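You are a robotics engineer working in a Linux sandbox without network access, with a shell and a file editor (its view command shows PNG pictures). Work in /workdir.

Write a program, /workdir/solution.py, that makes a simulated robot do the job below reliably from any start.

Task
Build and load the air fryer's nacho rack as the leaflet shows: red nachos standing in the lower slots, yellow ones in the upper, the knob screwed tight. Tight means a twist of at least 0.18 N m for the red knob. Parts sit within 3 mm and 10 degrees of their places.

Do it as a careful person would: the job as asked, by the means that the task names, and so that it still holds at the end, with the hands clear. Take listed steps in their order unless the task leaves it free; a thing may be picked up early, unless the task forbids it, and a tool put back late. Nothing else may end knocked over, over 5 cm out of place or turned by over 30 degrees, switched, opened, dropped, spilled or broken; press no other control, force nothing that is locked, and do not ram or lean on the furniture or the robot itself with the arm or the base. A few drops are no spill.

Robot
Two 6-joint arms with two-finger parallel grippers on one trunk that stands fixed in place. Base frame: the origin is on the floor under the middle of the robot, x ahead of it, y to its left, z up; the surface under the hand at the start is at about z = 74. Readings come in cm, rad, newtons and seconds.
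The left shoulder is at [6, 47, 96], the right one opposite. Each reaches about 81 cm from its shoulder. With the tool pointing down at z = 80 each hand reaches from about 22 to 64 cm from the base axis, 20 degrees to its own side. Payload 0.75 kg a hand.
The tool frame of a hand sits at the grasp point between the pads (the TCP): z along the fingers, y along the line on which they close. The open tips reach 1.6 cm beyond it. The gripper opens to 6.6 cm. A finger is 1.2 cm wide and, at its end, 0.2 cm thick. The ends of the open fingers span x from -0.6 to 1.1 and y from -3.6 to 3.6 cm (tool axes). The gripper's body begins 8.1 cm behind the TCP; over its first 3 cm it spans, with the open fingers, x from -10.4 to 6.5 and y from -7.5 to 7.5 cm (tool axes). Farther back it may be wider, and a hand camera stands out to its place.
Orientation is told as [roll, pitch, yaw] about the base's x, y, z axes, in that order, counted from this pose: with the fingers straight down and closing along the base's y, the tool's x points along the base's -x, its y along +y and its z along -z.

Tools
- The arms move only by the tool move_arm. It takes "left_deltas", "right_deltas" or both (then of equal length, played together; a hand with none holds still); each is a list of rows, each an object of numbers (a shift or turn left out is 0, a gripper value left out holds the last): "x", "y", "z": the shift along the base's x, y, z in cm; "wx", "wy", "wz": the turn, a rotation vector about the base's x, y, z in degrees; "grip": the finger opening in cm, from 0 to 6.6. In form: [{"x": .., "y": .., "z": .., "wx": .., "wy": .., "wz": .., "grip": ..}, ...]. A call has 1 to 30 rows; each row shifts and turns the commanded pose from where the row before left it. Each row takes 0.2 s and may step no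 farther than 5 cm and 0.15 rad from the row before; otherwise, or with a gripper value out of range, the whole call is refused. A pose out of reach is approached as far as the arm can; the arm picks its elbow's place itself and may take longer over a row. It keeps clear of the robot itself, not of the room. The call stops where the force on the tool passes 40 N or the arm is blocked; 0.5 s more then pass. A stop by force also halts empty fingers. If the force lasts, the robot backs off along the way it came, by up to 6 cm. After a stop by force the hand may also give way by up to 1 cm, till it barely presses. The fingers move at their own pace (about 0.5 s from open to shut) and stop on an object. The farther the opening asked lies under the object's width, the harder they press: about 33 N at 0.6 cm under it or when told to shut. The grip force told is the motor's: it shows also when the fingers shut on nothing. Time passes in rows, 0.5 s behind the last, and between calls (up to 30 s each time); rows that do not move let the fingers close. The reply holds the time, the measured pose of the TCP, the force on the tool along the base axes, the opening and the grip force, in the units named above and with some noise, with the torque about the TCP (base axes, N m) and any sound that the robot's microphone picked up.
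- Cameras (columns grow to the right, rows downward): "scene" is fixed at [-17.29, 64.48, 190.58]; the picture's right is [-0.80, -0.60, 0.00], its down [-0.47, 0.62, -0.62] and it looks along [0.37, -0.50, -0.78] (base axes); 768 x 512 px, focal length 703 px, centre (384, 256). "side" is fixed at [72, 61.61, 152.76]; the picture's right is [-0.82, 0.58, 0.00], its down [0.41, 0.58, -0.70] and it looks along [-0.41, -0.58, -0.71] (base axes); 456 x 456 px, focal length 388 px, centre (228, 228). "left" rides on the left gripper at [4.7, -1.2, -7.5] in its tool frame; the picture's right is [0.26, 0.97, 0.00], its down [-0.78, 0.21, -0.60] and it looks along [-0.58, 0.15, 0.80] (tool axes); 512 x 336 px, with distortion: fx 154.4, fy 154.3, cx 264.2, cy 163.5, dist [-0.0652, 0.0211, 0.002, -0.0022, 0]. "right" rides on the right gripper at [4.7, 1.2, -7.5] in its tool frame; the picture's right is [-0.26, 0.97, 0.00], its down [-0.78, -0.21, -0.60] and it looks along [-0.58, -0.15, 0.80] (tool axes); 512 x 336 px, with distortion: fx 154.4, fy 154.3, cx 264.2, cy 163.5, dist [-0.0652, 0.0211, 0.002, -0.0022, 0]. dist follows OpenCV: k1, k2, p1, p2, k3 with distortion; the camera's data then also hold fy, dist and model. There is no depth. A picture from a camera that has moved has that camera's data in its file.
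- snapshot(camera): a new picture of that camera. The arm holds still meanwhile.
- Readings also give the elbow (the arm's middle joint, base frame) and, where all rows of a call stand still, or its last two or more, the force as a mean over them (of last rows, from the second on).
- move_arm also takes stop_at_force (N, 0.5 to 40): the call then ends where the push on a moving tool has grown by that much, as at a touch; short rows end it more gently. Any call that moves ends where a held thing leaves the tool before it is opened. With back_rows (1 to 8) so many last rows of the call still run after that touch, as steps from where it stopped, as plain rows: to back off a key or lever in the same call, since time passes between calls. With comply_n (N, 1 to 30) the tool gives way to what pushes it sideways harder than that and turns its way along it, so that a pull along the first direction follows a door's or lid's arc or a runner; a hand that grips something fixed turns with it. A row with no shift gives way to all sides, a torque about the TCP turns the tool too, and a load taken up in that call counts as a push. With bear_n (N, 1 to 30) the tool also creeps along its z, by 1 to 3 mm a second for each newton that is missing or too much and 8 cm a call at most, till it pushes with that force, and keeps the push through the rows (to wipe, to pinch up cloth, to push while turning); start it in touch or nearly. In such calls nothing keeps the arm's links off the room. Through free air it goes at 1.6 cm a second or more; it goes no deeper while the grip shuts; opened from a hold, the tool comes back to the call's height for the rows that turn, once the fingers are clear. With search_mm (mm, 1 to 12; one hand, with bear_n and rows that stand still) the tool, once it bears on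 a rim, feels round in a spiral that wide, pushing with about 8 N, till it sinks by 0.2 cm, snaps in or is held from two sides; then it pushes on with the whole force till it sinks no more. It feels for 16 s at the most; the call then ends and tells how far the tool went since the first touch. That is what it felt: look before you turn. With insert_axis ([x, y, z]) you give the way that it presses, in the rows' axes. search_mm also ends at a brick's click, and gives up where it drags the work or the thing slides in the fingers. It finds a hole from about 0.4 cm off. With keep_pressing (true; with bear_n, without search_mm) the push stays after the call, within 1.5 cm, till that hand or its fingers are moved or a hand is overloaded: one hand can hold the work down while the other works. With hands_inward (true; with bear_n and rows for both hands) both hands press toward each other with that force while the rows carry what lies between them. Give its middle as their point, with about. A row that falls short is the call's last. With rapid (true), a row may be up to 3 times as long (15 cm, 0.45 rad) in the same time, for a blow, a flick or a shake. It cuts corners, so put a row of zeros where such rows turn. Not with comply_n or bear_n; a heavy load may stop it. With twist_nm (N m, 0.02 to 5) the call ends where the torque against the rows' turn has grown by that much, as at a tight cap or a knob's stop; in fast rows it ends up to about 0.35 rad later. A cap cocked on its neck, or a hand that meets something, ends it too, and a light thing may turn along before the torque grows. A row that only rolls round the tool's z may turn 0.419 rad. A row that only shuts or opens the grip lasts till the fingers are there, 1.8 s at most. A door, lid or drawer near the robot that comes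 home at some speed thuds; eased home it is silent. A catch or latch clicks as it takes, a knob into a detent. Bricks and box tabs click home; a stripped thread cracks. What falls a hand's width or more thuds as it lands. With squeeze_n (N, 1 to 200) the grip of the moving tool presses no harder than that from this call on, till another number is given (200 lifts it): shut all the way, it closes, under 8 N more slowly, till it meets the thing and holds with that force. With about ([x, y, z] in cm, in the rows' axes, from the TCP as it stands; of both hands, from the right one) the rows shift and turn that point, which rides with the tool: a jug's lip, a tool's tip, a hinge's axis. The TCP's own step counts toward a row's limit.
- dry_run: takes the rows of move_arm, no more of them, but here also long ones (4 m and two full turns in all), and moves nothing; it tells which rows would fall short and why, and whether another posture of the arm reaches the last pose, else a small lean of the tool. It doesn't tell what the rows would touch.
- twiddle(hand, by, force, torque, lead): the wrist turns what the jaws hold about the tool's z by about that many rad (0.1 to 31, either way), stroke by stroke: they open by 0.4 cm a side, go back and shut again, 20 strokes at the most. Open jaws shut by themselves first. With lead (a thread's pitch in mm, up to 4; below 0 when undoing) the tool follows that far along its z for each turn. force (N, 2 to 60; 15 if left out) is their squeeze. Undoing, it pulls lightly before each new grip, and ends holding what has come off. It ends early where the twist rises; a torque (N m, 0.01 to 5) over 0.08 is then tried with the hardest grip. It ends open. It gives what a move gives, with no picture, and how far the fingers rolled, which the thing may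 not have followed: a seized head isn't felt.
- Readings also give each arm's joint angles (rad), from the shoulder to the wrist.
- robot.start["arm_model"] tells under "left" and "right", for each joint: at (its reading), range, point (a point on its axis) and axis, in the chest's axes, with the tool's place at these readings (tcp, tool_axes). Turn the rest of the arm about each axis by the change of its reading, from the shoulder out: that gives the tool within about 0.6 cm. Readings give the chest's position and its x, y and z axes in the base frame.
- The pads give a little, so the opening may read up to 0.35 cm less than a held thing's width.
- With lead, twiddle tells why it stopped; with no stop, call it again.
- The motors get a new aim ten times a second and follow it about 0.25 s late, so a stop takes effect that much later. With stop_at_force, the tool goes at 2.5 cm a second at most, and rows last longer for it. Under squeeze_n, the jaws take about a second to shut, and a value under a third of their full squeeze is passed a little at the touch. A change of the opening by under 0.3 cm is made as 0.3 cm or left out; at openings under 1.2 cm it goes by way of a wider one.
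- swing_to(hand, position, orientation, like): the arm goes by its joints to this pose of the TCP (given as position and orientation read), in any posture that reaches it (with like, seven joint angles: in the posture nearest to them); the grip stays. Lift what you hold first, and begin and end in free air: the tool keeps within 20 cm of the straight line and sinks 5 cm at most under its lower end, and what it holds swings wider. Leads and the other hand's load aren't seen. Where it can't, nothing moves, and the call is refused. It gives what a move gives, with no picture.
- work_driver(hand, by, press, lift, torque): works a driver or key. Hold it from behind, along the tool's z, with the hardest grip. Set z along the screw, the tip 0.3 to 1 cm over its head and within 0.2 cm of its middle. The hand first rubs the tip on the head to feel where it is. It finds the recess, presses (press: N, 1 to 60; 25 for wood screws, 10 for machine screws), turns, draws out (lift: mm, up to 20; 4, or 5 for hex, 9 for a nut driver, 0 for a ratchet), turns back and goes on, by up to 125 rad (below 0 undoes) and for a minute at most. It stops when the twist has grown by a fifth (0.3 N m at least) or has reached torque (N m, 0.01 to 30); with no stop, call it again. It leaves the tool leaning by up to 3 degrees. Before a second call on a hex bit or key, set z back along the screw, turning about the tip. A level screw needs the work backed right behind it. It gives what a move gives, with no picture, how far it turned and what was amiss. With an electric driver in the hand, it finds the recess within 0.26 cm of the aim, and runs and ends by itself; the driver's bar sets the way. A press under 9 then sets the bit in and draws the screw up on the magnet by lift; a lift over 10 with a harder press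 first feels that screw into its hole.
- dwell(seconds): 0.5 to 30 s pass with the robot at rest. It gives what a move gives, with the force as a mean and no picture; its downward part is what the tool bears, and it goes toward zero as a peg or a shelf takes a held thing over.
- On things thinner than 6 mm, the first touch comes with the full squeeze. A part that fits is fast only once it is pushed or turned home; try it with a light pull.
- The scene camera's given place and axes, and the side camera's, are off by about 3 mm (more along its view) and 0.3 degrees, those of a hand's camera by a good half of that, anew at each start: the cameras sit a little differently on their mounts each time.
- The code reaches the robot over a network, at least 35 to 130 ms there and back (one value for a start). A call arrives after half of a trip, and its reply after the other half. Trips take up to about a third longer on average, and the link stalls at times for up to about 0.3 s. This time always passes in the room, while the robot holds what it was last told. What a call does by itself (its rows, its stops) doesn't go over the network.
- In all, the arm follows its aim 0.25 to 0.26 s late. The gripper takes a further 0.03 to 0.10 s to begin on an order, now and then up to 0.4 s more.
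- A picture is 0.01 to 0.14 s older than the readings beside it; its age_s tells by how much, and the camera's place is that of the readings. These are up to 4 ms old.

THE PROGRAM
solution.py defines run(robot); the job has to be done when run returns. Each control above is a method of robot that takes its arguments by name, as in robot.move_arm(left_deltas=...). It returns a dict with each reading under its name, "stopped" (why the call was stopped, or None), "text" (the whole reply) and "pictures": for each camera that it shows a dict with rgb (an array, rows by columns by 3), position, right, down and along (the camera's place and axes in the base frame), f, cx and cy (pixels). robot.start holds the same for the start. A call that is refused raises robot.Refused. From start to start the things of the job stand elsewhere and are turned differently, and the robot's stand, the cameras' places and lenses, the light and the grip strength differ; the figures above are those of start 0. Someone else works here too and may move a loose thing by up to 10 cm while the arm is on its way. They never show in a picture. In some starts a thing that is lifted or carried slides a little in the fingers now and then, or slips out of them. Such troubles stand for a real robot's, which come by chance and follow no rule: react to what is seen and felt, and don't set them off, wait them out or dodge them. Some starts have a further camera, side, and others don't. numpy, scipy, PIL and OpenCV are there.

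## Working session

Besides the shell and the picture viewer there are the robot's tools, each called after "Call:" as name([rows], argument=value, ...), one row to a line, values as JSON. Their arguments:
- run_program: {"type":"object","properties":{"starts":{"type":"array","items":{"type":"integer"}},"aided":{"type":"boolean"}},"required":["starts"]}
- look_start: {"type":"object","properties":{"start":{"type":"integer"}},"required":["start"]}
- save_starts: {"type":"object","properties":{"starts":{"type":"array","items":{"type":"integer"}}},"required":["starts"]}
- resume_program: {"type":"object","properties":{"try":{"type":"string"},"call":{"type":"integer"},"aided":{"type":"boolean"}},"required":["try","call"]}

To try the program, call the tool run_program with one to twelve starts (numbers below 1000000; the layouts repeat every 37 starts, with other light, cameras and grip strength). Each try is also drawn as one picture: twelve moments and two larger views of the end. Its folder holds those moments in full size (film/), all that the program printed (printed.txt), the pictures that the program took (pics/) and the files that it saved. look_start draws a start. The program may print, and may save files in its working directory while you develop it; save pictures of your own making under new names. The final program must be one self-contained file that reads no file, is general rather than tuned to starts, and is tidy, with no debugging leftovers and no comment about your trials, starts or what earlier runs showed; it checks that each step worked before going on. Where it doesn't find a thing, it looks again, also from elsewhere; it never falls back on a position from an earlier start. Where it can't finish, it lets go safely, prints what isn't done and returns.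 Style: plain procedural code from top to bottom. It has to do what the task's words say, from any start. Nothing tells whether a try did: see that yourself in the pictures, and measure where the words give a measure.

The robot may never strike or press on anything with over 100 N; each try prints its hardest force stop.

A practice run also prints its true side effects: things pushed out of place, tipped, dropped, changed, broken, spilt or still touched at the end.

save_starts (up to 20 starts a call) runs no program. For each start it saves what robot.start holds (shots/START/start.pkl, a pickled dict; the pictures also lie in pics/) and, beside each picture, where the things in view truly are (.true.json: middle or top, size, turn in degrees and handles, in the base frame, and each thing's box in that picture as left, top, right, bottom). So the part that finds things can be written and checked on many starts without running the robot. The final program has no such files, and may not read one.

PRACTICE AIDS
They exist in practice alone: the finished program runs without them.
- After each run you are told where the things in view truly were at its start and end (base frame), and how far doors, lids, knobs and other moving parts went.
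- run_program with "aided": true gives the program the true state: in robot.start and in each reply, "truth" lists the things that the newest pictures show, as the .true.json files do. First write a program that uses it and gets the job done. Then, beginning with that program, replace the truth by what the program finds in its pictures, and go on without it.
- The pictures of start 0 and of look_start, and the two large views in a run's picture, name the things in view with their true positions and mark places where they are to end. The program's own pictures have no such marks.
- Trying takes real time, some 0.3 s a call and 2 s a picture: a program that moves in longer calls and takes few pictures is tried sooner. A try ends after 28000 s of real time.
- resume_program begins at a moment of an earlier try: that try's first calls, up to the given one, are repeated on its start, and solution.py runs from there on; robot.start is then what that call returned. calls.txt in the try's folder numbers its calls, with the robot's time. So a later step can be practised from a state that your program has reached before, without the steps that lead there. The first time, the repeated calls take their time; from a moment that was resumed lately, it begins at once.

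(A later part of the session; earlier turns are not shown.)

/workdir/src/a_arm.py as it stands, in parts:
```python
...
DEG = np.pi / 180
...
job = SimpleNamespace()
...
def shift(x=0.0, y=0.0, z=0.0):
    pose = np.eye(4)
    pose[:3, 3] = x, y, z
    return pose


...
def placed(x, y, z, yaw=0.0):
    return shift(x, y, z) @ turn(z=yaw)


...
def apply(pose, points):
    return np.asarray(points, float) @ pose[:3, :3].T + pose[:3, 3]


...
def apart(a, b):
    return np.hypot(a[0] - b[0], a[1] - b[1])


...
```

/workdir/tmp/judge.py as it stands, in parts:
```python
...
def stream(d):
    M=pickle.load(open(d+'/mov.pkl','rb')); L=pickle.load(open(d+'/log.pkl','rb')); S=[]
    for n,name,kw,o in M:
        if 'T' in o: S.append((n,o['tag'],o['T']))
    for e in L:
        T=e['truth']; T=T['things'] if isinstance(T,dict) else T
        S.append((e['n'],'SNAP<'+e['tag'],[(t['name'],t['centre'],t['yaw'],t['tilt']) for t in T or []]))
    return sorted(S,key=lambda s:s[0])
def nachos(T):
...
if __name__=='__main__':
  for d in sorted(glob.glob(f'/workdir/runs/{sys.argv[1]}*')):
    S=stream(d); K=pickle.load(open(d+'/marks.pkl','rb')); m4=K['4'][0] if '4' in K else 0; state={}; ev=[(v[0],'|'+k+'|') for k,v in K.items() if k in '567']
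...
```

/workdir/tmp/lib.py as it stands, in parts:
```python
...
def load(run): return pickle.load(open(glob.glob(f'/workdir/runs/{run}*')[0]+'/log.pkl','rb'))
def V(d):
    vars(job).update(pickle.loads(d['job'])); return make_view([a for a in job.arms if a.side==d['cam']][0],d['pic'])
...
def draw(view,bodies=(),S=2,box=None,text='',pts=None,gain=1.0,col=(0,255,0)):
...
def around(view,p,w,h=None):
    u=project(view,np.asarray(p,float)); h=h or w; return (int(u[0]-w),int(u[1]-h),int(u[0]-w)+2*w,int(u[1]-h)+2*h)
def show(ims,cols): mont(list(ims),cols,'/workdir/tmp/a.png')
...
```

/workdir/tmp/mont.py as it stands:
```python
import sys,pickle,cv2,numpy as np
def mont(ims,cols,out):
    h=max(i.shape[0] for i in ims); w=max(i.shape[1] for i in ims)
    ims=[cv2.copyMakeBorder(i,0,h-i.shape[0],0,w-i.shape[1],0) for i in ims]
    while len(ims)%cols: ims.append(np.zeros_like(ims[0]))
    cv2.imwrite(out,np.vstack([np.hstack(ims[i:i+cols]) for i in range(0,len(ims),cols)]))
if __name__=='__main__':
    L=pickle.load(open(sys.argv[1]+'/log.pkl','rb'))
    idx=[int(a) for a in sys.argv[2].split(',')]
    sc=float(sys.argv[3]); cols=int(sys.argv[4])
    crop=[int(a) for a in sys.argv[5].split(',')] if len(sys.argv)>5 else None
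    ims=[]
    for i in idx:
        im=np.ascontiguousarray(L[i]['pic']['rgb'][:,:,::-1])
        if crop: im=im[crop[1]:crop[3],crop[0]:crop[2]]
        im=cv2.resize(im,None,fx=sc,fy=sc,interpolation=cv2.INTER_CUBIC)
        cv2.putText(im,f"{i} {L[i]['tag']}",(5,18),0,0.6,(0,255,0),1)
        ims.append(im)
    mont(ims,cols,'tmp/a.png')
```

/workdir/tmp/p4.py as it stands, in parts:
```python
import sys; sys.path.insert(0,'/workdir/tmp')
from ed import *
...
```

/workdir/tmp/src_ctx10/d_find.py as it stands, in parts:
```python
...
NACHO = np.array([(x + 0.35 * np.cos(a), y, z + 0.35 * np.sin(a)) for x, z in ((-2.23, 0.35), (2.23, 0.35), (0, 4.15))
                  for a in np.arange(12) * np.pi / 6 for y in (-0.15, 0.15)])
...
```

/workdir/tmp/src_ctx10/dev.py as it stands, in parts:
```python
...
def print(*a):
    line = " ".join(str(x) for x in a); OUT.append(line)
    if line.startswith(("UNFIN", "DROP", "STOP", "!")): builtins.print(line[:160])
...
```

```bash
cd /workdir && cat > tmp/t20.py <<'E'
import sys; sys.path.insert(0,'/workdir/tmp')
from judge import *
d=glob.glob(f'/workdir/runs/{sys.argv[1]}*')[0]; key=sys.argv[2]; last=None
for n,tag,T in stream(d):
    N=nachos(T)
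    if key in N:
        v=np.array(N[key])
        if last is None or abs(v[:3]-last[:3]).max()>.14 or abs(v[3]-last[3])>2: print(n,v,tag.replace('order<','').replace('send<','').replace('drive<','')[:60]); last=v
E
python3 tmp/t20.py 052_start32 y3 | tail -20; python3 tmp/t20.py 052_start16 y2 | tail -24; grep -h "^inspect" runs/052_start32/out.txt | cut -c1-220 | tail -13;  grep -h "^inspect" runs/052_start16/out.txt | cut -c1-220 | tail -13 | head -7
```

```text
1002 [ 1.42 -0.15  3.5   0.  ] glide<travel<look_at_slot<set_nacho
1004 [1.14 0.08 2.8  0.  ] lower<set_nacho<move_nacho<fill_tier
1005 [1.14 0.08 2.3  0.  ] lower<set_nacho<move_nacho<fill_tier
1006 [1.07 0.03 2.   0.  ] lower<set_nacho<move_nacho<fill_tier
1007 [1.21 0.14 1.4  0.  ] lower<set_nacho<move_nacho<fill_tier
1008 [1.21 0.02 1.   0.  ] lower<set_nacho<move_nacho<fill_tier
1009 [1.21 0.02 0.7  0.  ] lower<set_nacho<move_nacho<fill_tier
1010 [ 1.06 -0.09  0.6   0.  ] lower<set_nacho<move_nacho<fill_tier
1011 [0.92 0.03 0.4  7.  ] lower<set_nacho<move_nacho<fill_tier
1013 [0.78 0.03 0.3  9.  ] lower<set_nacho<move_nacho<fill_tier
1015 [ 1.21  0.14  0.4  10.  ] lower<set_nacho<move_nacho<fill_tier
1321 [ 1.14 -0.03  0.4  11.  ] squeeze<right_nacho<fill_tier<real_run<experiment<run
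1468 [-0.32  0.15  3.7   1.  ] glide<travel<look_at_slot<set_nacho
1470 [-0.59 -0.02  2.9   1.  ] lower<set_nacho<move_nacho<fill_tier
1471 [-0.67 -0.16  2.5   0.  ] lower<set_nacho<move_nacho<fill_tier
1472 [-0.64 -0.27  1.7   0.  ] lower<set_nacho<move_nacho<fill_tier
1474 [-0.49 -0.    1.1   0.  ] lower<set_nacho<move_nacho<fill_tier
1475 [-0.59 -0.02  0.6   0.  ] lower<set_nacho<move_nacho<fill_tier
1476 [-0.38 -0.08  0.4   3.  ] lower<set_nacho<move_nacho<fill_tier
1478 [-0.3   0.04  0.3   6.  ] lower<set_nacho<move_nacho<fill_tier
1479 [-0.98 -0.13  0.3   8.  ] lower<set_nacho<move_nacho<fill_tier
1496 [-1.85  0.18  7.9   2.  ] glide<travel<look_at_slot<set_nacho
1497 [-0.89 -0.1   0.3   9.  ] glide<travel<look_at_slot<set_nacho
1528 [-0.87  0.42  0.3  14.  ] squeeze<shut_on<grip_in_slot<centre_nacho<fill_tier<real_run
1531 [-0.62 -0.47  0.2  14.  ] open_to<leave_slot<centre_nacho<fill_tier<real_run<experimen
1638 [-0.42 -0.41  0.3  14.  ] centre_nacho<fill_tier<real_run<experiment
1659 [-0.51  0.01  0.3   8.  ] squeeze<right_nacho<fill_tier<real_run<experiment<run
1810 [-0.45 -0.31  0.3  10.  ] squeeze<right_nacho<fill_tier<real_run<experiment<run
1811 [-0.4  -0.52  0.2  14.  ] open_to<leave_slot<right_nacho<fill_tier<real_run<experiment
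1830 [-0.47 -0.2   0.3   8.  ] squeeze<right_nacho<fill_tier<real_run<experiment<run
1831 [-0.51  0.01  0.3   8.  ] open_to<leave_slot<right_nacho<fill_tier<real_run<experiment
inspect 1137 3 [(-0.28, 0), None, None, (0.12, 0), (0.02, 0), (0.11, -1), (0.07, 0), (0.09, 10)] [None, 1.28, 0.0, 0.15, 0.0, None, None, None] [-89.0, 1.0, -90.0]
inspect 1160 3 [(0.05, 0), None, (-0.02, -1), (0.04, 0), (-0.0, 0), (0.12, -1), (0.03, 0), (0.11, 10)] [None, 1.28, 0.0, 0.15, 0.0, None, None, None] [-89.0, 1.0, -90.0]
inspect 1192 3 [(0.07, 1), None, (-0.05, -1), (0.07, 0), (-0.01, 0), (0.12, -1), (0.06, 0), (0.09, 0)] [None, 1.28, 0.0, 0.15, 0.0, None, None, None] [-89.0, 1.0, -90.0]
inspect 1212 3 [(0.11, 0), None, (-0.08, -1), (0.16, 0), (0.0, 0), (0.12, 0), (0.03, 0), (0.08, -1)] [None, 1.28, 0.0, 0.15, 0.0, None, None, None] [-89.0, 1.0, -90.0]
inspect 1239 3 [(0.07, 0), None, None, (0.05, 1), (0.03, 0), (0.1, -1), (0.04, 0), (0.14, -1)] [None, 1.21, -0.1, -0.07, 0.0, None, None, None] [-89.0, 1.0, -90.0]
inspect 1271 3 [None, None, None, (0.04, 1), (-0.01, 0), (0.11, -1), (0.04, 0), (0.1, -1)] [None, 1.21, -0.1, -0.07, 0.0, None, None, None] [-89.0, 1.0, -90.0]
inspect 1313 3 [(0.04, 0), None, None, (0.02, 1), (-0.01, 0), (0.08, -1), (0.02, 0), (0.1, -1)] [None, 1.21, -0.1, -0.07, 0.0, None, None, None] [-89.0, 1.0, -90.0]
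inspect 1343 3 [(0.06, 0), None, (-0.09, 8), (0.05, 1), (0.0, 1), (0.13, -1), (0.05, 0), (0.13, -1)] [None, 1.14, -0.09, -0.07, 0.0, None, None, None] [-89.0, 1.0, -90.0]
inspect 1375 3 [(0.08, 0), None, (-0.02, -1), (-0.01, 1), (0.05, 0), (0.12, -1), (0.04, 0), (0.15, -1)] [None, 1.14, -0.1, -0.07, 0.0, None, None, None] [-89.0, 1.0, -90.0]
inspect 1394 3 [(0.07, 0), None, (-0.01, -1), (0.01, 1), (0.02, 0), (0.11, -1), (0.03, 0), (0.14, -1)] [None, 1.14, -0.1, -0.07, 0.0, None, None, None] [-89.0, 1.0, -90.0]
inspect 1413 3 [(0.09, 0), None, None, (0.02, 1), (0.06, 0), (0.09, -1), (0.05, 0), (0.14, 0)] [None, 1.21, -0.1, -0.07, 0.0, None, None, None] [-89.0, 1.0, -90.0]
inspect 1444 3 [(0.06, 0), None, None, (0.04, 1), (0.05, 0), (0.06, -1), (0.03, 0), (0.12, -3)] [None, 1.14, 0.0, 0.0, 0.1, None, None, None] [-89.0, 1.0, -90.0]
inspect 1475 3 [(0.05, 0), None, (0.06, 0), (0.04, 1), (0.01, 0), (0.09, -1), (0.03, 0), (0.11, -1)] [None, 1.14, 0.0, 0.0, 0.1, None, None, None] [-89.0, 1.0, -90.0]
inspect 1517 3 [None, (0.23, -1), (0.24, 8), (0.08, 10), (-0.14, 11), (-0.16, 0), (0.07, 0), (-0.2, 0)] [-0.89, 0.19, 0.18, None, None, None, None, -0.17] [-102.0, -102.0, -102.0]
inspect 1583 3 [None, (-0.0, -2), (0.06, 9), (0.07, 9), (-0.15, 11), (-0.17, 1), (0.03, 11), (0.05, 1)] [-0.49, 0.03, 0.09, None, None, None, None, 0.05] [-101.0, -101.0, -101.0]
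inspect 1623 3 [None, (-0.02, -2), (0.03, 9), (0.07, 9), (-0.05, 2), (-0.21, 2), (-0.0, 11), (0.04, -10)] [-0.49, 0.03, 0.09, None, None, None, None, 0.12] [-101.0, -101.0, -101.0]
inspect 1650 3 [None, (-0.02, -1), (0.03, 9), (0.07, 10), (-0.13, 1), (-0.1, 0), (-0.03, 11), (0.05, -10)] [-0.49, 0.03, 0.09, None, None, None, None, 0.12] [-101.0, -101.0, -101.0]
inspect 1715 3 [None, (-0.02, -1), (0.04, 0), (0.07, -2), (-0.15, 0), (-0.12, 1), (-0.02, 0), (0.06, 1)] [-0.51, 0.03, 0.09, None, None, None, None, 0.05] [-101.0, -101.0, -101.0]
inspect 1735 3 [None, (-0.0, -1), (0.06, 0), (0.08, -1), (-0.13, 1), (-0.09, 0), (-0.02, -1), (0.05, 0)] [-0.51, 0.03, 0.09, None, None, None, None, 0.05] [-101.0, -101.0, -101.0]
inspect 1755 3 [None, (-0.02, -1), (0.04, 0), (0.06, -2), (-0.15, 0), (-0.12, 1), (-0.02, 0), (0.07, 1)] [-0.51, 0.03, 0.09, None, None, None, None, 0.05] [-101.0, -101.0, -101.0]
```

```bash
cd /workdir && grep -n "^nacho" runs/052_start32/out.txt | tail -9; awk '/^nacho 9[89][0-9]/{p=1} p{print; c++} c>32{exit}' runs/052_start32/out.txt | cut -c1-120; grep "^nacho" runs/052_start16/out.txt | tail -12;  awk '/^nacho 145[0-9]/{p=1} p{print; c++} c>36{exit}' runs/052_start16/out.txt | cut -c1-120
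```

```text
836:nacho 882 left yellow stand 1 -> 3 lean 0 cost 3.4
858:nacho 908 left yellow stand 4 -> 2 lean 0 cost 3.9
883:nacho 936 left yellow stand 5 -> 4 lean 0 cost 5.2
913:nacho 956 left yellow stand 7 -> 4 lean 0 cost 5.3
939:nacho 986 left yellow stand 5 -> 1 lean 0 cost 11.6
969:nacho 1019 right yellow stand 0 -> 5 lean 0 cost 3.3
992:nacho 1047 right yellow stand 2 -> 6 lean 0 cost 4.1
1016:nacho 1074 right yellow stand 3 -> 0 lean 0 cost 4.7
1041:nacho 1102 right yellow stand 6 -> 7 lean 0 cost 5.9
nacho 986 left yellow stand 5 -> 1 lean 0 cost 11.6
  refit stand [ 41.98  31.63  73.82   0.05  -0.16 -14.09] 0.7 129
  nacho [ 0.21 -0.03 -0.    5.78  0.11 -0.07] 0.02 1
  lower 990 0.5 [ 1.   1.  31.8  0.5  0.5  0.2] [ 3.5 -0.5  4.4] 2.38
  lower 991 0.5 [ 0.2  0.  28.3  0.1  0.1 -0.2] [2.4 0.4 4.9] 2.38
  lower 992 0.5 [ 0.1 -1.4 22.9 -0.4 -0.1  0.1] [ 3.  -0.2  4.6] 2.38
  lower 993 0.5 [-0.7  0.1 17.7  0.  -0.3 -0.1] [ 1.3 -0.2  4.9] 2.38
  lower 994 0.5 [-0.1 -0.2 12.5  0.   0.2 -0. ] [-7.9  2.8  2.9] 2.38
  lower 995 0.5 [ 0.3  0.7  7.2 -0.1  0.1  0. ] [ 2.2 -1.4  5.5] 2.38
  lower 996 0.5 [ 0.6  1.2  2.3  0.3 -0.1  0.1] [1.3 0.3 4.5] 2.38
  lower 997 0.2 [-1.3 -0.4 -0.4 -0.1 -0.   0.3] [2.9 0.2 4.9] 2.38
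  lower 998 -0.04 [-0.  -0.9 -0.1 -0.1  0.  -0.4] [-11.5   3.4   2.6] 2.38
  took 0.12 [ 0.6 -0.5  0.2  0.   0.1 -0.4]
  refit rack [33.06 -4.21 80.89 -0.22 -0.02 -0.36] 0.91 88
  nacho [ 0.21 -0.1   0.01  0.01  0.02 -0.01] 0.65 20
  lower 1004 0.5 [ 0.  -0.2 27.9  0.5  0.3  0.1] [ 4.  -4.3  4.7] 0.12
  lower 1005 0.5 [-0.4 -0.3 22.8  0.5  0.3  0.2] [ 3.5 -5.   4.4] 0.12
  lower 1006 0.5 [-0.3 -0.7 19.8  0.3  0.2  0.2] [ 1.7 -3.4  4.4] 0.12
  lower 1007 0.5 [-0.6  0.6 13.   0.3  0.4  0. ] [ 2.6 -3.9  4. ] 0.12
  lower 1008 0.5 [ 0.9  0.6  9.3  0.  -0.2 -0.4] [ 3.2 -3.3  3.6] 0.12
  lower 1009 0.5 [ 0.7 -0.2  6.  -0.4 -0.2  0.2] [ 8.5 -8.2  8.3] 0.12
  lower 1010 0.5 [ 1.2 -1.8  5.5 -0.3 -0.4  0.3] [-13.2  20.3   4.5] 0.12
  lower 1011 0.2 [-1.7 -2.   2.8 -0.3  0.2 -0.5] [ 11.6 -18.1  11.2] 0.16
  lower 1012 0.2 [-1.7 -2.3  2.  -0.4  0.2 -0.3] [  6.7 -12.7  10.6] 0.16
  lower 1013 0.2 [-1.9 -2.5  1.  -0.3 -0.1 -0.4] [  7.8 -16.2  11.7] 0.16
  lower 1014 0.1 [-2.2 -2.3  0.2 -0.3 -0.1 -0.3] [  3.5 -14.1  10.3] 0.12
  lower 1015 0.02 [0.4 1.1 0.9 0.5 0.  0.5] [-12.    9.4   2.6] 0.12
  lower 1016 0.09 [ 0.7  0.9  0.4 -0.   0.3  0.1] [  8.4 -19.3  14.8] 0.12
  lower 1017 0.04 [ 0.7  0.8  0.4 -0.   0.1  0.3] [ 4.5 -9.7 15.3] 0.12
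  set [ 0.7  0.8  0.4 -0.   0.1  0.3]
nacho 1019 right yellow stand 0 -> 5 lean 0 cost 3.3
  refit stand [ 40.61 -43.48  73.77  -0.06  -0.12  -1.75] 0.81 150
  nacho [-0.05 -0.05  0.   -0.47 -0.05  0.19] 0.78 36
nacho 594 left red stand 3 -> 0 lean 6 cost 13.8
nacho 620 left red stand 6 -> 7 lean 12 cost 19.3
nacho 1244 right yellow stand 0 -> 5 lean 12 cost 15.3
nacho 1268 right yellow stand 2 -> 6 lean 12 cost 15.5
nacho 1294 left yellow rack 5 -> 3 lean 0 cost 3.4
nacho 1322 right yellow stand 3 -> 5 lean 12 cost 15.5
nacho 1346 left yellow rack 6 -> 4 lean 2 cost 5.1
nacho 1373 right yellow stand 6 -> 6 lean 12 cost 15.6
nacho 1400 left yellow stand 1 -> 2 lean 0 cost 4.6
nacho 1427 left yellow stand 4 -> 1 lean 0 cost 5.3
nacho 1453 left yellow stand 5 -> 0 lean 8 cost 11.8
nacho 1481 left yellow stand 7 -> 7 lean 10 cost 13.0
nacho 1453 left yellow stand 5 -> 0 lean 8 cost 11.8
  refit stand [ 51.25  48.6   73.85  -0.13   0.06 -12.59] 0.75 150
  nacho [-0.26  0.06  0.    0.17 -0.03 -1.15] 0.57 29
  lower 1457 0.5 [ 0.3  0.4 31.9 -0.1  0.1  0.2] [ 4.1 -0.2  4.9] 2.43
  lower 1458 0.5 [-0.4 -0.7 26.8  0.1 -0.1 -0.2] [3.6 0.3 4.8] 2.43
  lower 1459 0.5 [-1.  -1.1 21.5 -0.1  0.2 -0. ] [-11.3  -1.1   2.9] 2.43
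  lower 1460 0.5 [ 0.5  0.8 16.7 -0.1 -0.1  0.1] [-7.2  0.7  1.5] 2.43
  lower 1461 0.5 [-0.6 -0.3 11.5  0.  -0.3  0.2] [4.1 0.8 3.5] 2.43
  lower 1462 0.5 [ 0.4 -0.3  5.2 -0.1  0.3 -0.4] [-15.6   0.    2.5] 2.43
  lower 1463 0.5 [-0.   0.4  2.1  0.1  0.1  0.1] [ 5.1 -0.3  4.8] 2.43
  lower 1464 0.21 [-0.7  0.2 -1.4  0.   0.3  0.1] [ 0.4 -1.   4. ] 2.43
  took 0.15 [-1.1  0.4 -2.1  0.   0.4  0.2]
  refit rack [ 43.15   6.94  80.77   0.19  -0.93 -11.55] 0.68 153
  nacho [-0.03  0.11  0.01 -0.    0.04 -0.01] 0.8 24
  lower 1470 0.5 [ 0.1  1.4 27.1  0.3  0.4 -0.5] [-17.2  18.   -1.3] 0.15
  lower 1471 0.5 [-0.9 -0.7 22.4  0.2  0.1  0.1] [ 5.4 -5.2  4.4] 0.15
  lower 1472 0.5 [-0.3 -0.6 15.2 -0.1 -0.1  0.2] [ 5.3 -5.9  3.5] 0.15
  lower 1473 0.5 [-0.4  0.1 13.6 -0.1 -0.   0.2] [-0.7 -0.7  3.9] 0.15
  lower 1474 0.5 [ 0.7  0.6  9.2 -0.1  0.1  0.1] [ 3.9 -4.1  4.5] 0.15
  lower 1475 0.5 [ 0.7  0.4  3.3  0.1  0.2 -0.3] [ 4.3 -4.3  4.3] 0.15
  lower 1476 0.33 [ 1.6 -0.3  1.5  0.1 -0.5 -0.4] [11.3 -9.5  8.7] 0.18
  lower 1477 0.15 [ 2.1  0.3  0.5 -0.1 -0.6  0.6] [ 12.6 -10.1   7.2] 0.15
  lower 1478 0.05 [ 1.6 -0.   0.3 -0.2 -0.3  0.2] [ 13.6 -11.2   6.6] 0.15
  lower 1479 0.03 [-3.4  0.7  0.1  0.2  1.1 -0.2] [-12.   14.7   2.3] 0.15
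  set [-3.4  0.7  0.1  0.2  1.1 -0.2]
nacho 1481 left yellow stand 7 -> 7 lean 10 cost 13.0
  refit stand [ 50.88  48.72  73.82  -0.17   0.11 -12.41] 0.72 156
  nacho [ 0.2   0.03  0.   -4.62 -0.06  0.2 ] 0.72 39
  lower 1485 0.2 [-0.4 -0.4 31.4  0.2  1.   0.3] [-0.2 -0.9  2.2] 2.37
  lower 1486 0.5 [-0.1 -0.2 27.4  0.1  0.8  0.3] [ 2.4 -0.4  4. ] 2.37
  lower 1487 0.5 [ 0.4  0.6 22.6  0.   0.1 -0.3] [ 5.4 -1.   3.5] 2.37
  lower 1488 0.5 [ 0.3  0.8 18.   0.2 -0.4  0.2] [ 5.7 -0.3  4.4] 2.37
  lower 1489 0.5 [-0.5 -0.5 11.9  0.   0.  -0. ] [-13.2   1.7   2.8] 2.37
  lower 1490 0.5 [-0.1 -0.7  7.3 -0.1  0.1 -0.2] [-14.8   0.    3. ] 2.37
  lower 1491 0.5 [ 0.4 -0.2  2.8  0.1 -0.2 -0. ] [ 5.  -1.1  4.4] 2.37
  lower 1492 0.28 [ 0.5  0.6 -0.4  0.1 -0.1 -0. ] [ 4.9 -0.9  4.3] 2.37
  took 0.12 [-0.2  1.  -1.9 -0.1  0.1  0. ]
```

```bash
cd /workdir && cat > tmp/v1.py <<'E'
from lib import *
ims=[]
for run,(a,b) in (('052_start32',(984,1004)),('052_start16',(1452,1470))):
    L=load(run)
    for d in L:
        if a<=d['n']<=b:
            v=V(d); arm=[x for x in job.arms if x.side==d['cam']][0]
            T=d['truth']; T=T['things'] if isinstance(T,dict) else T
            c=apply(v.tool,(0,0,4))
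            B=[apply(placed(*t['centre'],t['yaw']*DEG)@shift(z=-2.25),NACHO) for t in T if 'nacho' in t['name'] and apart(t['centre'],c)<4]
            ims.append(draw(v,B,3,around(v,c,80,70),text=f"{d['n']} {d['tag'][:40]}"))
show(ims,2)
E
cd tmp && python3 v1.py
```

```text
(no output)
```

View /workdir/tmp/a.png

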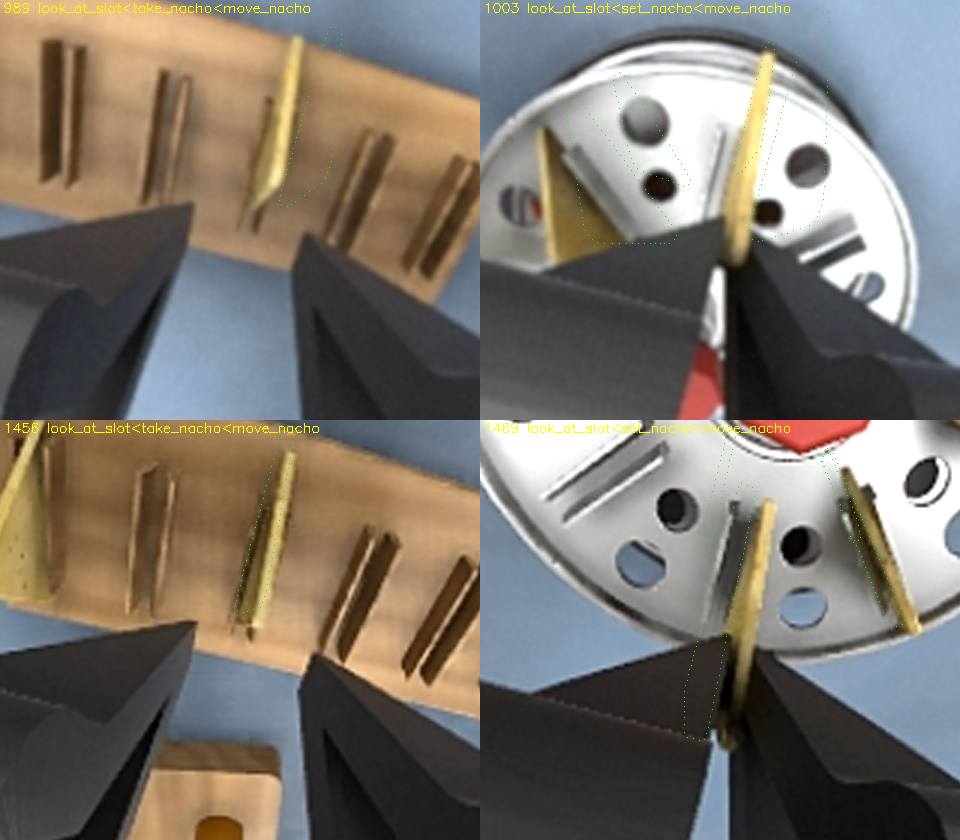

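```bash
cd /workdir && wc -l src/*.py && cat src/g_nacho.py
```

```text
  311 src/a_arm.py
  256 src/b_see.py
   37 src/c_cal.py
  324 src/d_find.py
   73 src/dev.py
  341 src/e_hand.py
  230 src/f_stack.py
  355 src/g_nacho.py
   53 src/h_run.py
 1980 total
# ---------------------------------------------------------------- the nachos

NACHO_PINCH, NACHO_WIDTH = 2.7, 0.3
WALL_HEIGHT, WALL_WIDTH = 1.2, 0.8
HOVER, BRITTLE, RACK_PLAY = 3.5, 9.0, 7.66 * DEG


def slot_pose(holder, k):
    pose = holder.pose @ holder.slots[k]
    return placed(*pose[:3, 3], yaw_of(pose))


def slot_grip(arm, holder, k, lean, pinch=NACHO_PINCH):
    """The better of the two ways to hold a nacho in a slot: its cost and the tool's pose in the slot's frame."""
    best = np.inf, None
    for flip in (0, np.pi):
        grip = pinch_at((0, 0, pinch), flip, lean)
        grasp = slot_pose(holder, k) @ grip
        if comfortable(arm, grasp, 57.6) and comfortable(arm, shift(z=HOVER) @ grasp):
            cost = awkwardness(arm, grasp, holder.opening, [job.pan, arm.stand]) + holder.trouble[k]
            if cost < best[0]:
                best = cost, grip
    return best


def plan_nacho(arm, sources, targets):
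    """The cheapest move from one of some slots to one of others, each given as holder and number, or None."""
    best = 60.0, None
    for lean in np.arange(0, 35, 2) * DEG:
        if lean / DEG > best[0] or not sources or not targets:
            break
        ends = [min(((*slot_grip(arm, *slot, lean), slot) for slot in slots), key=lambda end: end[0])
                for slots in (sources, targets)]
        cost = ends[0][0] + ends[1][0] + lean / DEG
        if cost < best[0]:
            best = cost, SimpleNamespace(arm=arm, lean=lean, source=ends[0][2], target=ends[1][2], cost=cost,
                                         grips=(ends[0][1], ends[1][1]))
    return best[1]


def see_nacho(views, colour, pose, tilt, others=(), spread=(0.4, 0.08, 0.03, 0.04, 0.02, 0.02)):
    """How a nacho stands off the given pose, or None. It may be tipped over by tilt; the others hide it."""
    def paint(view):
        image = PAINTS[colour](view)
        for other in others:
            image[cover(view, apply(other, NACHO))] = np.nan
        return image

    seen, share, count = max((fit(views, paint, [NACHO], pose @ turn(x=angle), spread, (5, 3, 2, 1.5))
                              for angle in sorted({0, -tilt, tilt}, key=abs)), key=lambda found: found[2])
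    if VERBOSE: print('  nacho', six(inv(pose) @ seen), round(share, 2), count) #DEV
    return inv(pose) @ seen if share > 0.3 and count > 8 else None


def look_at_slot(arm, holder, k, grip):
    """Hover over a slot and look at it. grip is the tool's pose down there, in the slot's frame."""
    for just_found in (False, True):
        hover = shift(z=HOVER) @ slot_pose(holder, k) @ grip
        if not reaches(arm, hover, REACH + 0.8):
            return None
        travel(arm, hover, rest=1)
        view = look(arm)
        if see_again(holder, view) or just_found:
            return view
        locate(arm, holder)


def grip_in_slot(arm, grasp, width, force=FIRM):
    """Grip a nacho or a slot's walls from the hover; a nacho breaks under a finger's end. Returns whether they are held."""
    opening = arm.opening
    if lower(arm, grasp, 0.5, BRITTLE) < 0.3 and shut_on(arm, width, force):
        if VERBOSE: print('  took', arm.opening, err(arm, grasp)) #DEV
        return True
    print('MISSED', DEV.n, width, arm.opening, err(arm, grasp)) #DEV
    leave_slot(arm, opening)
    return False


def leave_slot(arm, opening):
    open_to(arm, opening)
    glide(arm, shift(z=2.5) @ where(arm) @ shift(z=-2.0), speed=10.0, rest=1)


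def take_nacho(arm, holder, k, grip):
    """Take the nacho out of a slot. Returns its pose in the hand, or None."""
    open_to(arm, holder.opening)
    view = look_at_slot(arm, holder, k, grip)
    if view is None:
        return None
    pose = slot_pose(holder, k)
    seen = see_nacho([view], holder.load[k], pose, holder.tilt)
    if seen is not None:
        pose = pose @ shift(*seen[:2, 3])
    elif not holder.trouble[k]:
        return None
    if not grip_in_slot(arm, pose @ grip, NACHO_WIDTH):
        return None
    held = inv(where(arm)) @ pose
    glide(arm, shift(z=2.5) @ where(arm), speed=8.0)
    return shift(y=-apply(held, (0, 0, NACHO_PINCH))[1]) @ held


def feel_slide(arm, slot, held):
    """Touch the held nacho down across a slot's walls, since it may have slid. Returns its pose in the hand."""
    across = slot @ turn(z=30 * DEG * np.sign(inverse(arm, slot @ inv(held))[5])) @ inv(held)
    glide(arm, shift(z=HOVER) @ across, speed=8.0, rest=1)
    slide = max(lower(arm, across, 0.4, BRITTLE) - WALL_HEIGHT, 0.0)
    print('SLIDE', DEV.n, round(slide, 2)) #DEV
    held = inv(where(arm)) @ shift(z=-slide) @ where(arm) @ held
    glide(arm, shift(z=2.0) @ where(arm), speed=6.0)
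    return held


def set_nacho(arm, holder, k, grip, held, colour):
    """Stand the held nacho in a slot and let go. Returns whether it went in."""
    flip = turn(z=np.pi * round(yaw_of(grip @ held) / np.pi))
    for attempt in range(6):
        view = look_at_slot(arm, holder, k, flip @ inv(held))
        if view is None:
            return False
        seen = see_nacho([view], colour, view.tool @ held, 0, (), (0.3, 0.15, 0.1, 0.002, 0.02, 0.002))
        aside = shift(y=(0.0 if seen is None else seen[1, 3]) + (0, 0, 0.12, -0.12, 0.2, -0.2)[attempt])
        seated = slot_pose(holder, k) @ flip @ inv(held @ aside)
        left = lower(arm, seated, 0.5, BRITTLE)
        if VERBOSE: print('  set', err(arm, seated)) #DEV
        if left < 0.8 and apart(where(arm)[:3, 3], seated[:3, 3]) < 0.5:
            if left > 0.45: print('SLID', DEV.n, round(left, 2)) #DEV
            leave_slot(arm, holder.opening)
            return True
        print('NOT IN', DEV.n, round(left, 2)) #DEV
        glide(arm, shift(z=2.5) @ where(arm), speed=6.0)
        held = feel_slide(arm, slot_pose(holder, k) @ flip, held)
    return False


def move_nacho(move):
    """Carry a nacho from slot to slot; if it does not go in, put it back. Returns whether it has arrived."""
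    arm, (source, i), (target, j) = move.arm, move.source, move.target
    colour = source.load[i]
    print('nacho', DEV.n, arm.side, colour, source.name, i, '->', j, 'lean', round(move.lean / DEG), 'cost', round(move.cost, 1)) #DEV
    try:
        held = take_nacho(arm, source, i, move.grips[0])
        if held is None:
            source.trouble[i] += 6
            return False
        source.load[i] = None
        if set_nacho(arm, target, j, move.grips[1], held, colour):
            target.load[j] = colour
            return True
        target.trouble[j] += 6
        need(set_nacho(arm, source, i, move.grips[0], held, colour), "a nacho went into no slot")
        source.load[i] = colour
    except Dropped:
        source.load[i] = None
        look(arm); mark('drop%d' % DEV.n) #DEV
    return False


def hover_over_nacho(arm, k):
    """Bring the open hand over a slot of the topmost rack. Returns the grip in the slot's frame, or None."""
    move = plan_nacho(arm, [(job.tier, k)], [(job.tier, k)])
    open_to(arm, job.tier.opening)
    return move.grips[0] if move and look_at_slot(arm, job.tier, k, move.grips[0]) else None


def centre_nacho(arm, k, along):
    """Slide a nacho, which stands so far from its slot's middle, back to the middle."""
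    grip = hover_over_nacho(arm, k)
    slot = slot_pose(job.tier, k)
    if grip is not None and grip_in_slot(arm, slot @ shift(along, 0, 0.3) @ grip, NACHO_WIDTH, GENTLE):
        goal = shift(*-along * slot[:3, 0]) @ where(arm)
        for _ in range(4):
            if VERBOSE: print('  adjust', DEV.n, gap(where(arm), goal)[:3] @ slot[:3, :3], arm.force) #DEV
            if abs(gap(where(arm), goal)[:3] @ slot[:3, 0]) > 0.07:
                drive(arm, [without_reversing(arm, goal)], rest=2)
        arm.holding = 0.0
        squeeze(arm, GENTLE, 0.9)
        leave_slot(arm, job.tier.opening)


def right_nacho(arm, k):
    """Stand a tipped nacho upright: the fingers close in on its tip without gripping it."""
    grip = hover_over_nacho(arm, k)
    if grip is not None:
        if lower(arm, slot_pose(job.tier, k) @ shift(z=1.1) @ grip, 0.5, BRITTLE) < 0.3:
            squeeze(arm, GENTLE, 0.7)
        leave_slot(arm, job.tier.opening)


def inspect_tier(arm):
    """See which nachos stand in the topmost rack. Returns how each stands off its place, None where it is not seen."""
    tier, views = job.tier, []
    open_to(arm, WIDE)
    for aside in (-65, 0, 65, -35, 35, -80, 80):
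        if len(views) == 0 or abs(aside) not in (0, 65):
            locate(arm, tier)
        middle = apply(tier.pose, (0, 0, 2.2))
        travel(arm, vantage(arm, middle, 19, bearing(arm.shoulder, middle) + aside * DEG, 30 * DEG), rest=1)
        view = look(arm)
        if see_again(tier, view):
            view.pose = inv(tier.pose) @ view.pose
            views.append(view)
        if len(views) == 3:
            break
    need(views, "the nachos in the rack could not be seen")
    tier.load = [nacho_colour(views, slot, tier.tilt) for slot in tier.slots]
    stances = []
    for slot, colour in zip(tier.slots, tier.load):
        others = [other for other, there in zip(tier.slots, tier.load) if there and other is not slot]
        stances.append(see_nacho(views, colour, slot, tier.tilt, others) if colour else None)
    print('inspect', DEV.n, len(views), [None if s is None else (round(float(s[0, 3]), 2), round(turn_of(s)[0] / DEG)) for s in stances], true_radii(), [t['yaw'] for t in truth('pan') + truth('rack')]) #DEV
    return stances


def turn_tier(arm, angle):
    """Turn the topmost rack on the post: the fingers shut gently on a slot's walls, where these should be.

    Returns how far it has turned, or None if the walls were not gripped.
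    """
    tier, before = job.tier, yaw_of(job.tier.pose)
    k = min(range(8), key=lambda k: slot_grip(arm, tier, k, 0)[0] + 0.2 * apart(arm.shoulder, slot_pose(tier, k)[:3, 3]))
    grip = slot_grip(arm, tier, k, 0)[1]
    open_to(arm, tier.opening)
    gripped = grip is not None and look_at_slot(arm, tier, k, shift(x=1.1) @ grip) is not None
    if gripped:
        slot = tier.pose @ turn(z=angle) @ tier.slots[k]
        gripped = grip_in_slot(arm, placed(*apply(slot, (1.1, 0, 1.3 - NACHO_PINCH)), yaw_of(slot)) @ grip, WALL_WIDTH, GENTLE)
    if gripped:
        leave_slot(arm, tier.opening)
    else:
        tier.trouble[k] += 1
        bring_pan(arm)
    locate(arm, tier)
    print('turn', DEV.n, gripped, round(angle / DEG, 1), round(wrap(yaw_of(tier.pose) - before) / DEG, 1), [t['yaw'] for t in truth('pan') + truth('rack')]) #DEV
    return wrap(yaw_of(tier.pose) - before) if gripped else None


def centre_tier(arm):
    """Turn the topmost rack square with the pan. It has some play on the post, whose end tells where square is."""
    tier = job.tier
    locate(arm, tier)
    bring_pan(arm)
    for _ in range(12):
        if tier.square is None or apart(tier.square[:3, 3], tier.pose[:3, 3]) > 0.8:
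            turned = turn_tier(arm, 5 * DEG)
            if turned is not None and turned < 2 * DEG:
                tier.square = tier.pose @ turn(z=-RACK_PLAY)
            continue
        askew = wrap(yaw_of(tier.square) - yaw_of(tier.pose), 45 * DEG)
        if abs(askew) < 1.2 * DEG:
            return
        turn_tier(arm, np.clip(askew, -5 * DEG, 5 * DEG))


def read_stand(arm):
    """See which nachos are in the arm's stand."""
    stand, views = arm.stand, []
    open_to(arm, WIDE)
    locate(arm, stand)
    for along in (-6, 5):
        travel(arm, vantage(arm, apply(stand.pose, (along, 0, 2)), 17, yaw_of(stand.pose) - side_of(arm) * 75 * DEG), rest=1)
        views.append(look(arm))
        see_again(stand, views[-1])
    stand.load = [nacho_colour(views, slot_pose(stand, k), stand.tilt) for k in range(8)]
    print('stand', arm.side, six(stand.pose), stand.load) #DEV


def slide_stand(arm, distance):
    """Slide the arm's stand along its length, by the nacho in its nearest slot or by that slot's walls."""
    stand = arm.stand
    pinch, width = (NACHO_PINCH - 0.4, NACHO_WIDTH) if stand.load[0] else (0.85, WALL_WIDTH)
    grip = min((slot_grip(arm, stand, 0, lean * DEG, pinch) for lean in (0, 10, 20)), key=lambda grip: grip[0])[1]
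    need(grip is not None, "the nacho stand is out of reach")
    open_to(arm, stand.opening)
    if look_at_slot(arm, stand, 0, grip) and grip_in_slot(arm, slot_pose(stand, 0) @ grip, width):
        start = where(arm)
        with suppress(Dropped):
            glide(arm, shift(*distance * stand.pose[:3, 0]) @ start, speed=4.0, rest=1)
        stand.pose = shift(*where(arm)[:2, 3] - start[:2, 3]) @ stand.pose
        leave_slot(arm, stand.opening)
    locate(arm, stand)


def draw_stand(arm):
    """Draw the stand nearer, if the arm does not reach all of its nachos."""
    read_stand(arm)
    if arm.stand.home is None:
        arm.stand.home = arm.stand.pose
    for _ in range(3):
        ahead, aside = apply(inv(arm.stand.pose), arm.shoulder)[:2] - arm.stand.slots[7][:2, 3]
        excess = -ahead - np.sqrt(57.0 ** 2 - max(abs(aside) - 3, 8) ** 2)
        print('excess', excess) #DEV
        if excess < 0:
            return
        slide_stand(arm, -excess - 0.6)


def return_stand(arm):
    """Push the stand back to where it was."""
    for _ in range(3):
        distance = (inv(arm.stand.pose) @ arm.stand.home)[0, 3]
        print('stand off by', distance) #DEV
        if distance < 1.5:
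            return
        slide_stand(arm, distance)


def next_move(main, colour):
    """The next move that brings a nacho of that colour into an empty slot of the topmost rack, or None.

    The other arm goes first, since it reaches only the slots on its side. Where those that it reaches well are
    too few, the main arm moves nachos on from them.
    """
    other, tier = next(arm for arm in job.arms if arm is not main), job.tier
    empty, full = ([(tier, k) for k in range(8) if bool(tier.load[k]) == filled] for filled in (False, True))
    stock = {arm.side: [(arm.stand, k) for k in range(8) if arm.stand.load[k] == colour] for arm in job.arms}
    direct, blocked = (plan_nacho(other, stock[other.side], slots) for slots in (empty, full))
    if blocked and (direct is None or direct.cost > blocked.cost + 12):
        direct = plan_nacho(main, [blocked.target], empty) or direct
    return direct or plan_nacho(main, stock[main.side], empty)


def fill_tier(main, colour):
    """Stand a nacho of that colour in each slot of the topmost rack, upright and in the slot's middle."""
    tier = job.tier
    for rounds_left in range(13, -1, -1):
        for _ in range(24):
            move = next_move(main, colour)
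            if move is None:
                break
            if not move_nacho(move):
                read_stand(move.arm)
                inspect_tier(main)
                bring_pan(main)
        if not job.knob.foot:
            centre_tier(main)
        stances = inspect_tier(main)
        if tier.load != [colour] * 8:
            for arm in job.arms:
                draw_stand(arm)
            bring_pan(main)
            continue
        alongs = [0.0 if stance is None else stance[0, 3] for stance in stances]
        shifted = [k for k in range(8) if abs(alongs[k]) > (0.15 if rounds_left > 7 else 0.23)]
        tipped = [k for k in range(8) if stances[k] is None or abs(turn_of(stances[k])[0]) > 4.5 * DEG]
        print('fix', shifted, tipped) #DEV
        if not shifted and (not tipped or rounds_left < 2):
            return
        for k in shifted:
            centre_nacho(main, k, alongs[k])
        for k in [] if shifted else tipped:
            right_nacho(main, k)
    raise Unfinished("the %s nachos are not all in place" % colour)
```

```bash
cd /workdir && cat src/h_run.py && cat mk.sh && cat tmp/full.py && cat tmp/judge.py
```

```text
# ---------------------------------------------------------------- the job

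def withdraw():
    """Let go of whatever is still held, and take both hands away."""
    for arm in job.arms:
        if arm.holding:
            arm.holding = 0.0
            lower(arm, shift(z=job.table + 1.7 - where(arm)[2, 3]) @ where(arm), 0.6, BRITTLE)
            let_go(arm, arm.opening)
        park(arm)


def run(robot):
    to_do = ["pan", "lower rack", "riser", "red nachos", "upper rack", "knob", "yellow nachos", "stands back in place"]

    def done():
        print("done:", to_do.pop(0))
        mark(str(8 - len(to_do))) #DEV

    begin(robot)
    try:
        survey()
        main = nearer_arm(job.knob.pose)
        other = next(arm for arm in job.arms if arm is not main)
        job.main = main; mark('survey') #DEV
        bring_pan(main)
        done()
        put_on_post(main, main.rack)
        bring_pan(main)
        done()
        put_on_post(nearer_arm(job.riser.pose), job.riser)
        done()
        for arm in job.arms:
            draw_stand(arm)
        centre_tier(main)
        fill_tier(main, "red")
        done()
        if apart(other.shoulder, job.pan.pose[:3, 3]) > 66.5:
            bring_pan(other, 61.0)
        put_on_post(other, other.rack)
        centre_tier(main)
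        done()
        screw_knob(main)
        done()
        fill_tier(main, "yellow")
        done()
        for arm in job.arms:
            return_stand(arm)
        done()
    except (Unfinished, robot.Refused) as trouble:
        print("UNFINISHED", trouble, DEV.n) #DEV
        print("Not done: %s; %s." % (", ".join(to_do), trouble))
    withdraw()
#!/bin/bash
# usage: mk.sh experiment.py  (dev build)  |  mk.sh  (final build)
cd /workdir
if [ -n "$1" ]; then cat src/[a-z]_*.py | sed 's/^def run(robot)/def real_run(robot)/' | cat - src/dev.py "$@" > solution.py
else cat src/[a-z]_*.py | grep -v '#DEV' > solution.py; fi
python3 tmp/chk.py solution.py
def experiment(robot):
    global VERBOSE
    VERBOSE = True
    try: real_run(robot)
    except Exception:
        import traceback; print('! CRASH', DEV.n); print(traceback.format_exc())
# judge.py RUN : last known true offsets (radial, lateral, z, tilt) of the nachos in each tier, per-call flips
import sys,pickle,glob,numpy as np
np.set_printoptions(precision=2,suppress=True,linewidth=170)
def stream(d):
    M=pickle.load(open(d+'/mov.pkl','rb')); L=pickle.load(open(d+'/log.pkl','rb')); S=[]
    for n,name,kw,o in M:
        if 'T' in o: S.append((n,o['tag'],o['T']))
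    for e in L:
        T=e['truth']; T=T['things'] if isinstance(T,dict) else T
        S.append((e['n'],'SNAP<'+e['tag'],[(t['name'],t['centre'],t['yaw'],t['tilt']) for t in T or []]))
    return sorted(S,key=lambda s:s[0])
def nachos(T):
    pan=[t for t in T if 'pan' in t[0]]; out={}
    if not pan: return out
    p=pan[0]
    for name,c,yaw,tilt in T:
        if 'nacho' not in name or np.hypot(c[0]-p[1][0],c[1]-p[1][1])>9: continue
        z=77.7 if c[2]<80.5 else 83.4
        R=[t for t in T if 'rack' in t[0] and abs(t[1][2]-(z-1.6))<.3 and np.hypot(t[1][0]-p[1][0],t[1][1]-p[1][1])<1]
        if not R: continue
        d=np.subtract(c,R[0][1]); a=np.degrees(np.arctan2(d[1],d[0])); k=int(round((a-p[2])/45))%8
        out[('r' if z<80 else 'y')+str(k)]=(np.hypot(*d[:2])-5.3,np.radians((a-R[0][2]+22.5)%45-22.5)*5.3,c[2]-z,tilt)
    return out
if __name__=='__main__':
  for d in sorted(glob.glob(f'/workdir/runs/{sys.argv[1]}*')):
    S=stream(d); K=pickle.load(open(d+'/marks.pkl','rb')); m4=K['4'][0] if '4' in K else 0; state={}; ev=[(v[0],'|'+k+'|') for k,v in K.items() if k in '567']
    for n,tag,T in S:
        N=nachos(T); ch=[]
        for k,v in N.items():
            if k[0]=='r' and n>m4 and k in state and (state[k][3]>4)!=(v[3]>4): ch.append(('+' if v[3]>4 else '-')+k)
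            state[k]=v
        if ch: ev.append((n,f"\n      {n} {''.join(ch)} "+tag.replace('order<','').replace('send<','').replace('drive<','')[:70]))
    bad={k:np.round(v,2).tolist() for k,v in state.items() if np.linalg.norm(v[:3])>0.26 or v[3]>4}
    print(d[-8:],len(state),'worst %.2f'%max([np.linalg.norm(v[:3]) for v in state.values()]+[0]),bad,' '.join(e[1] for e in sorted(ev)))
```

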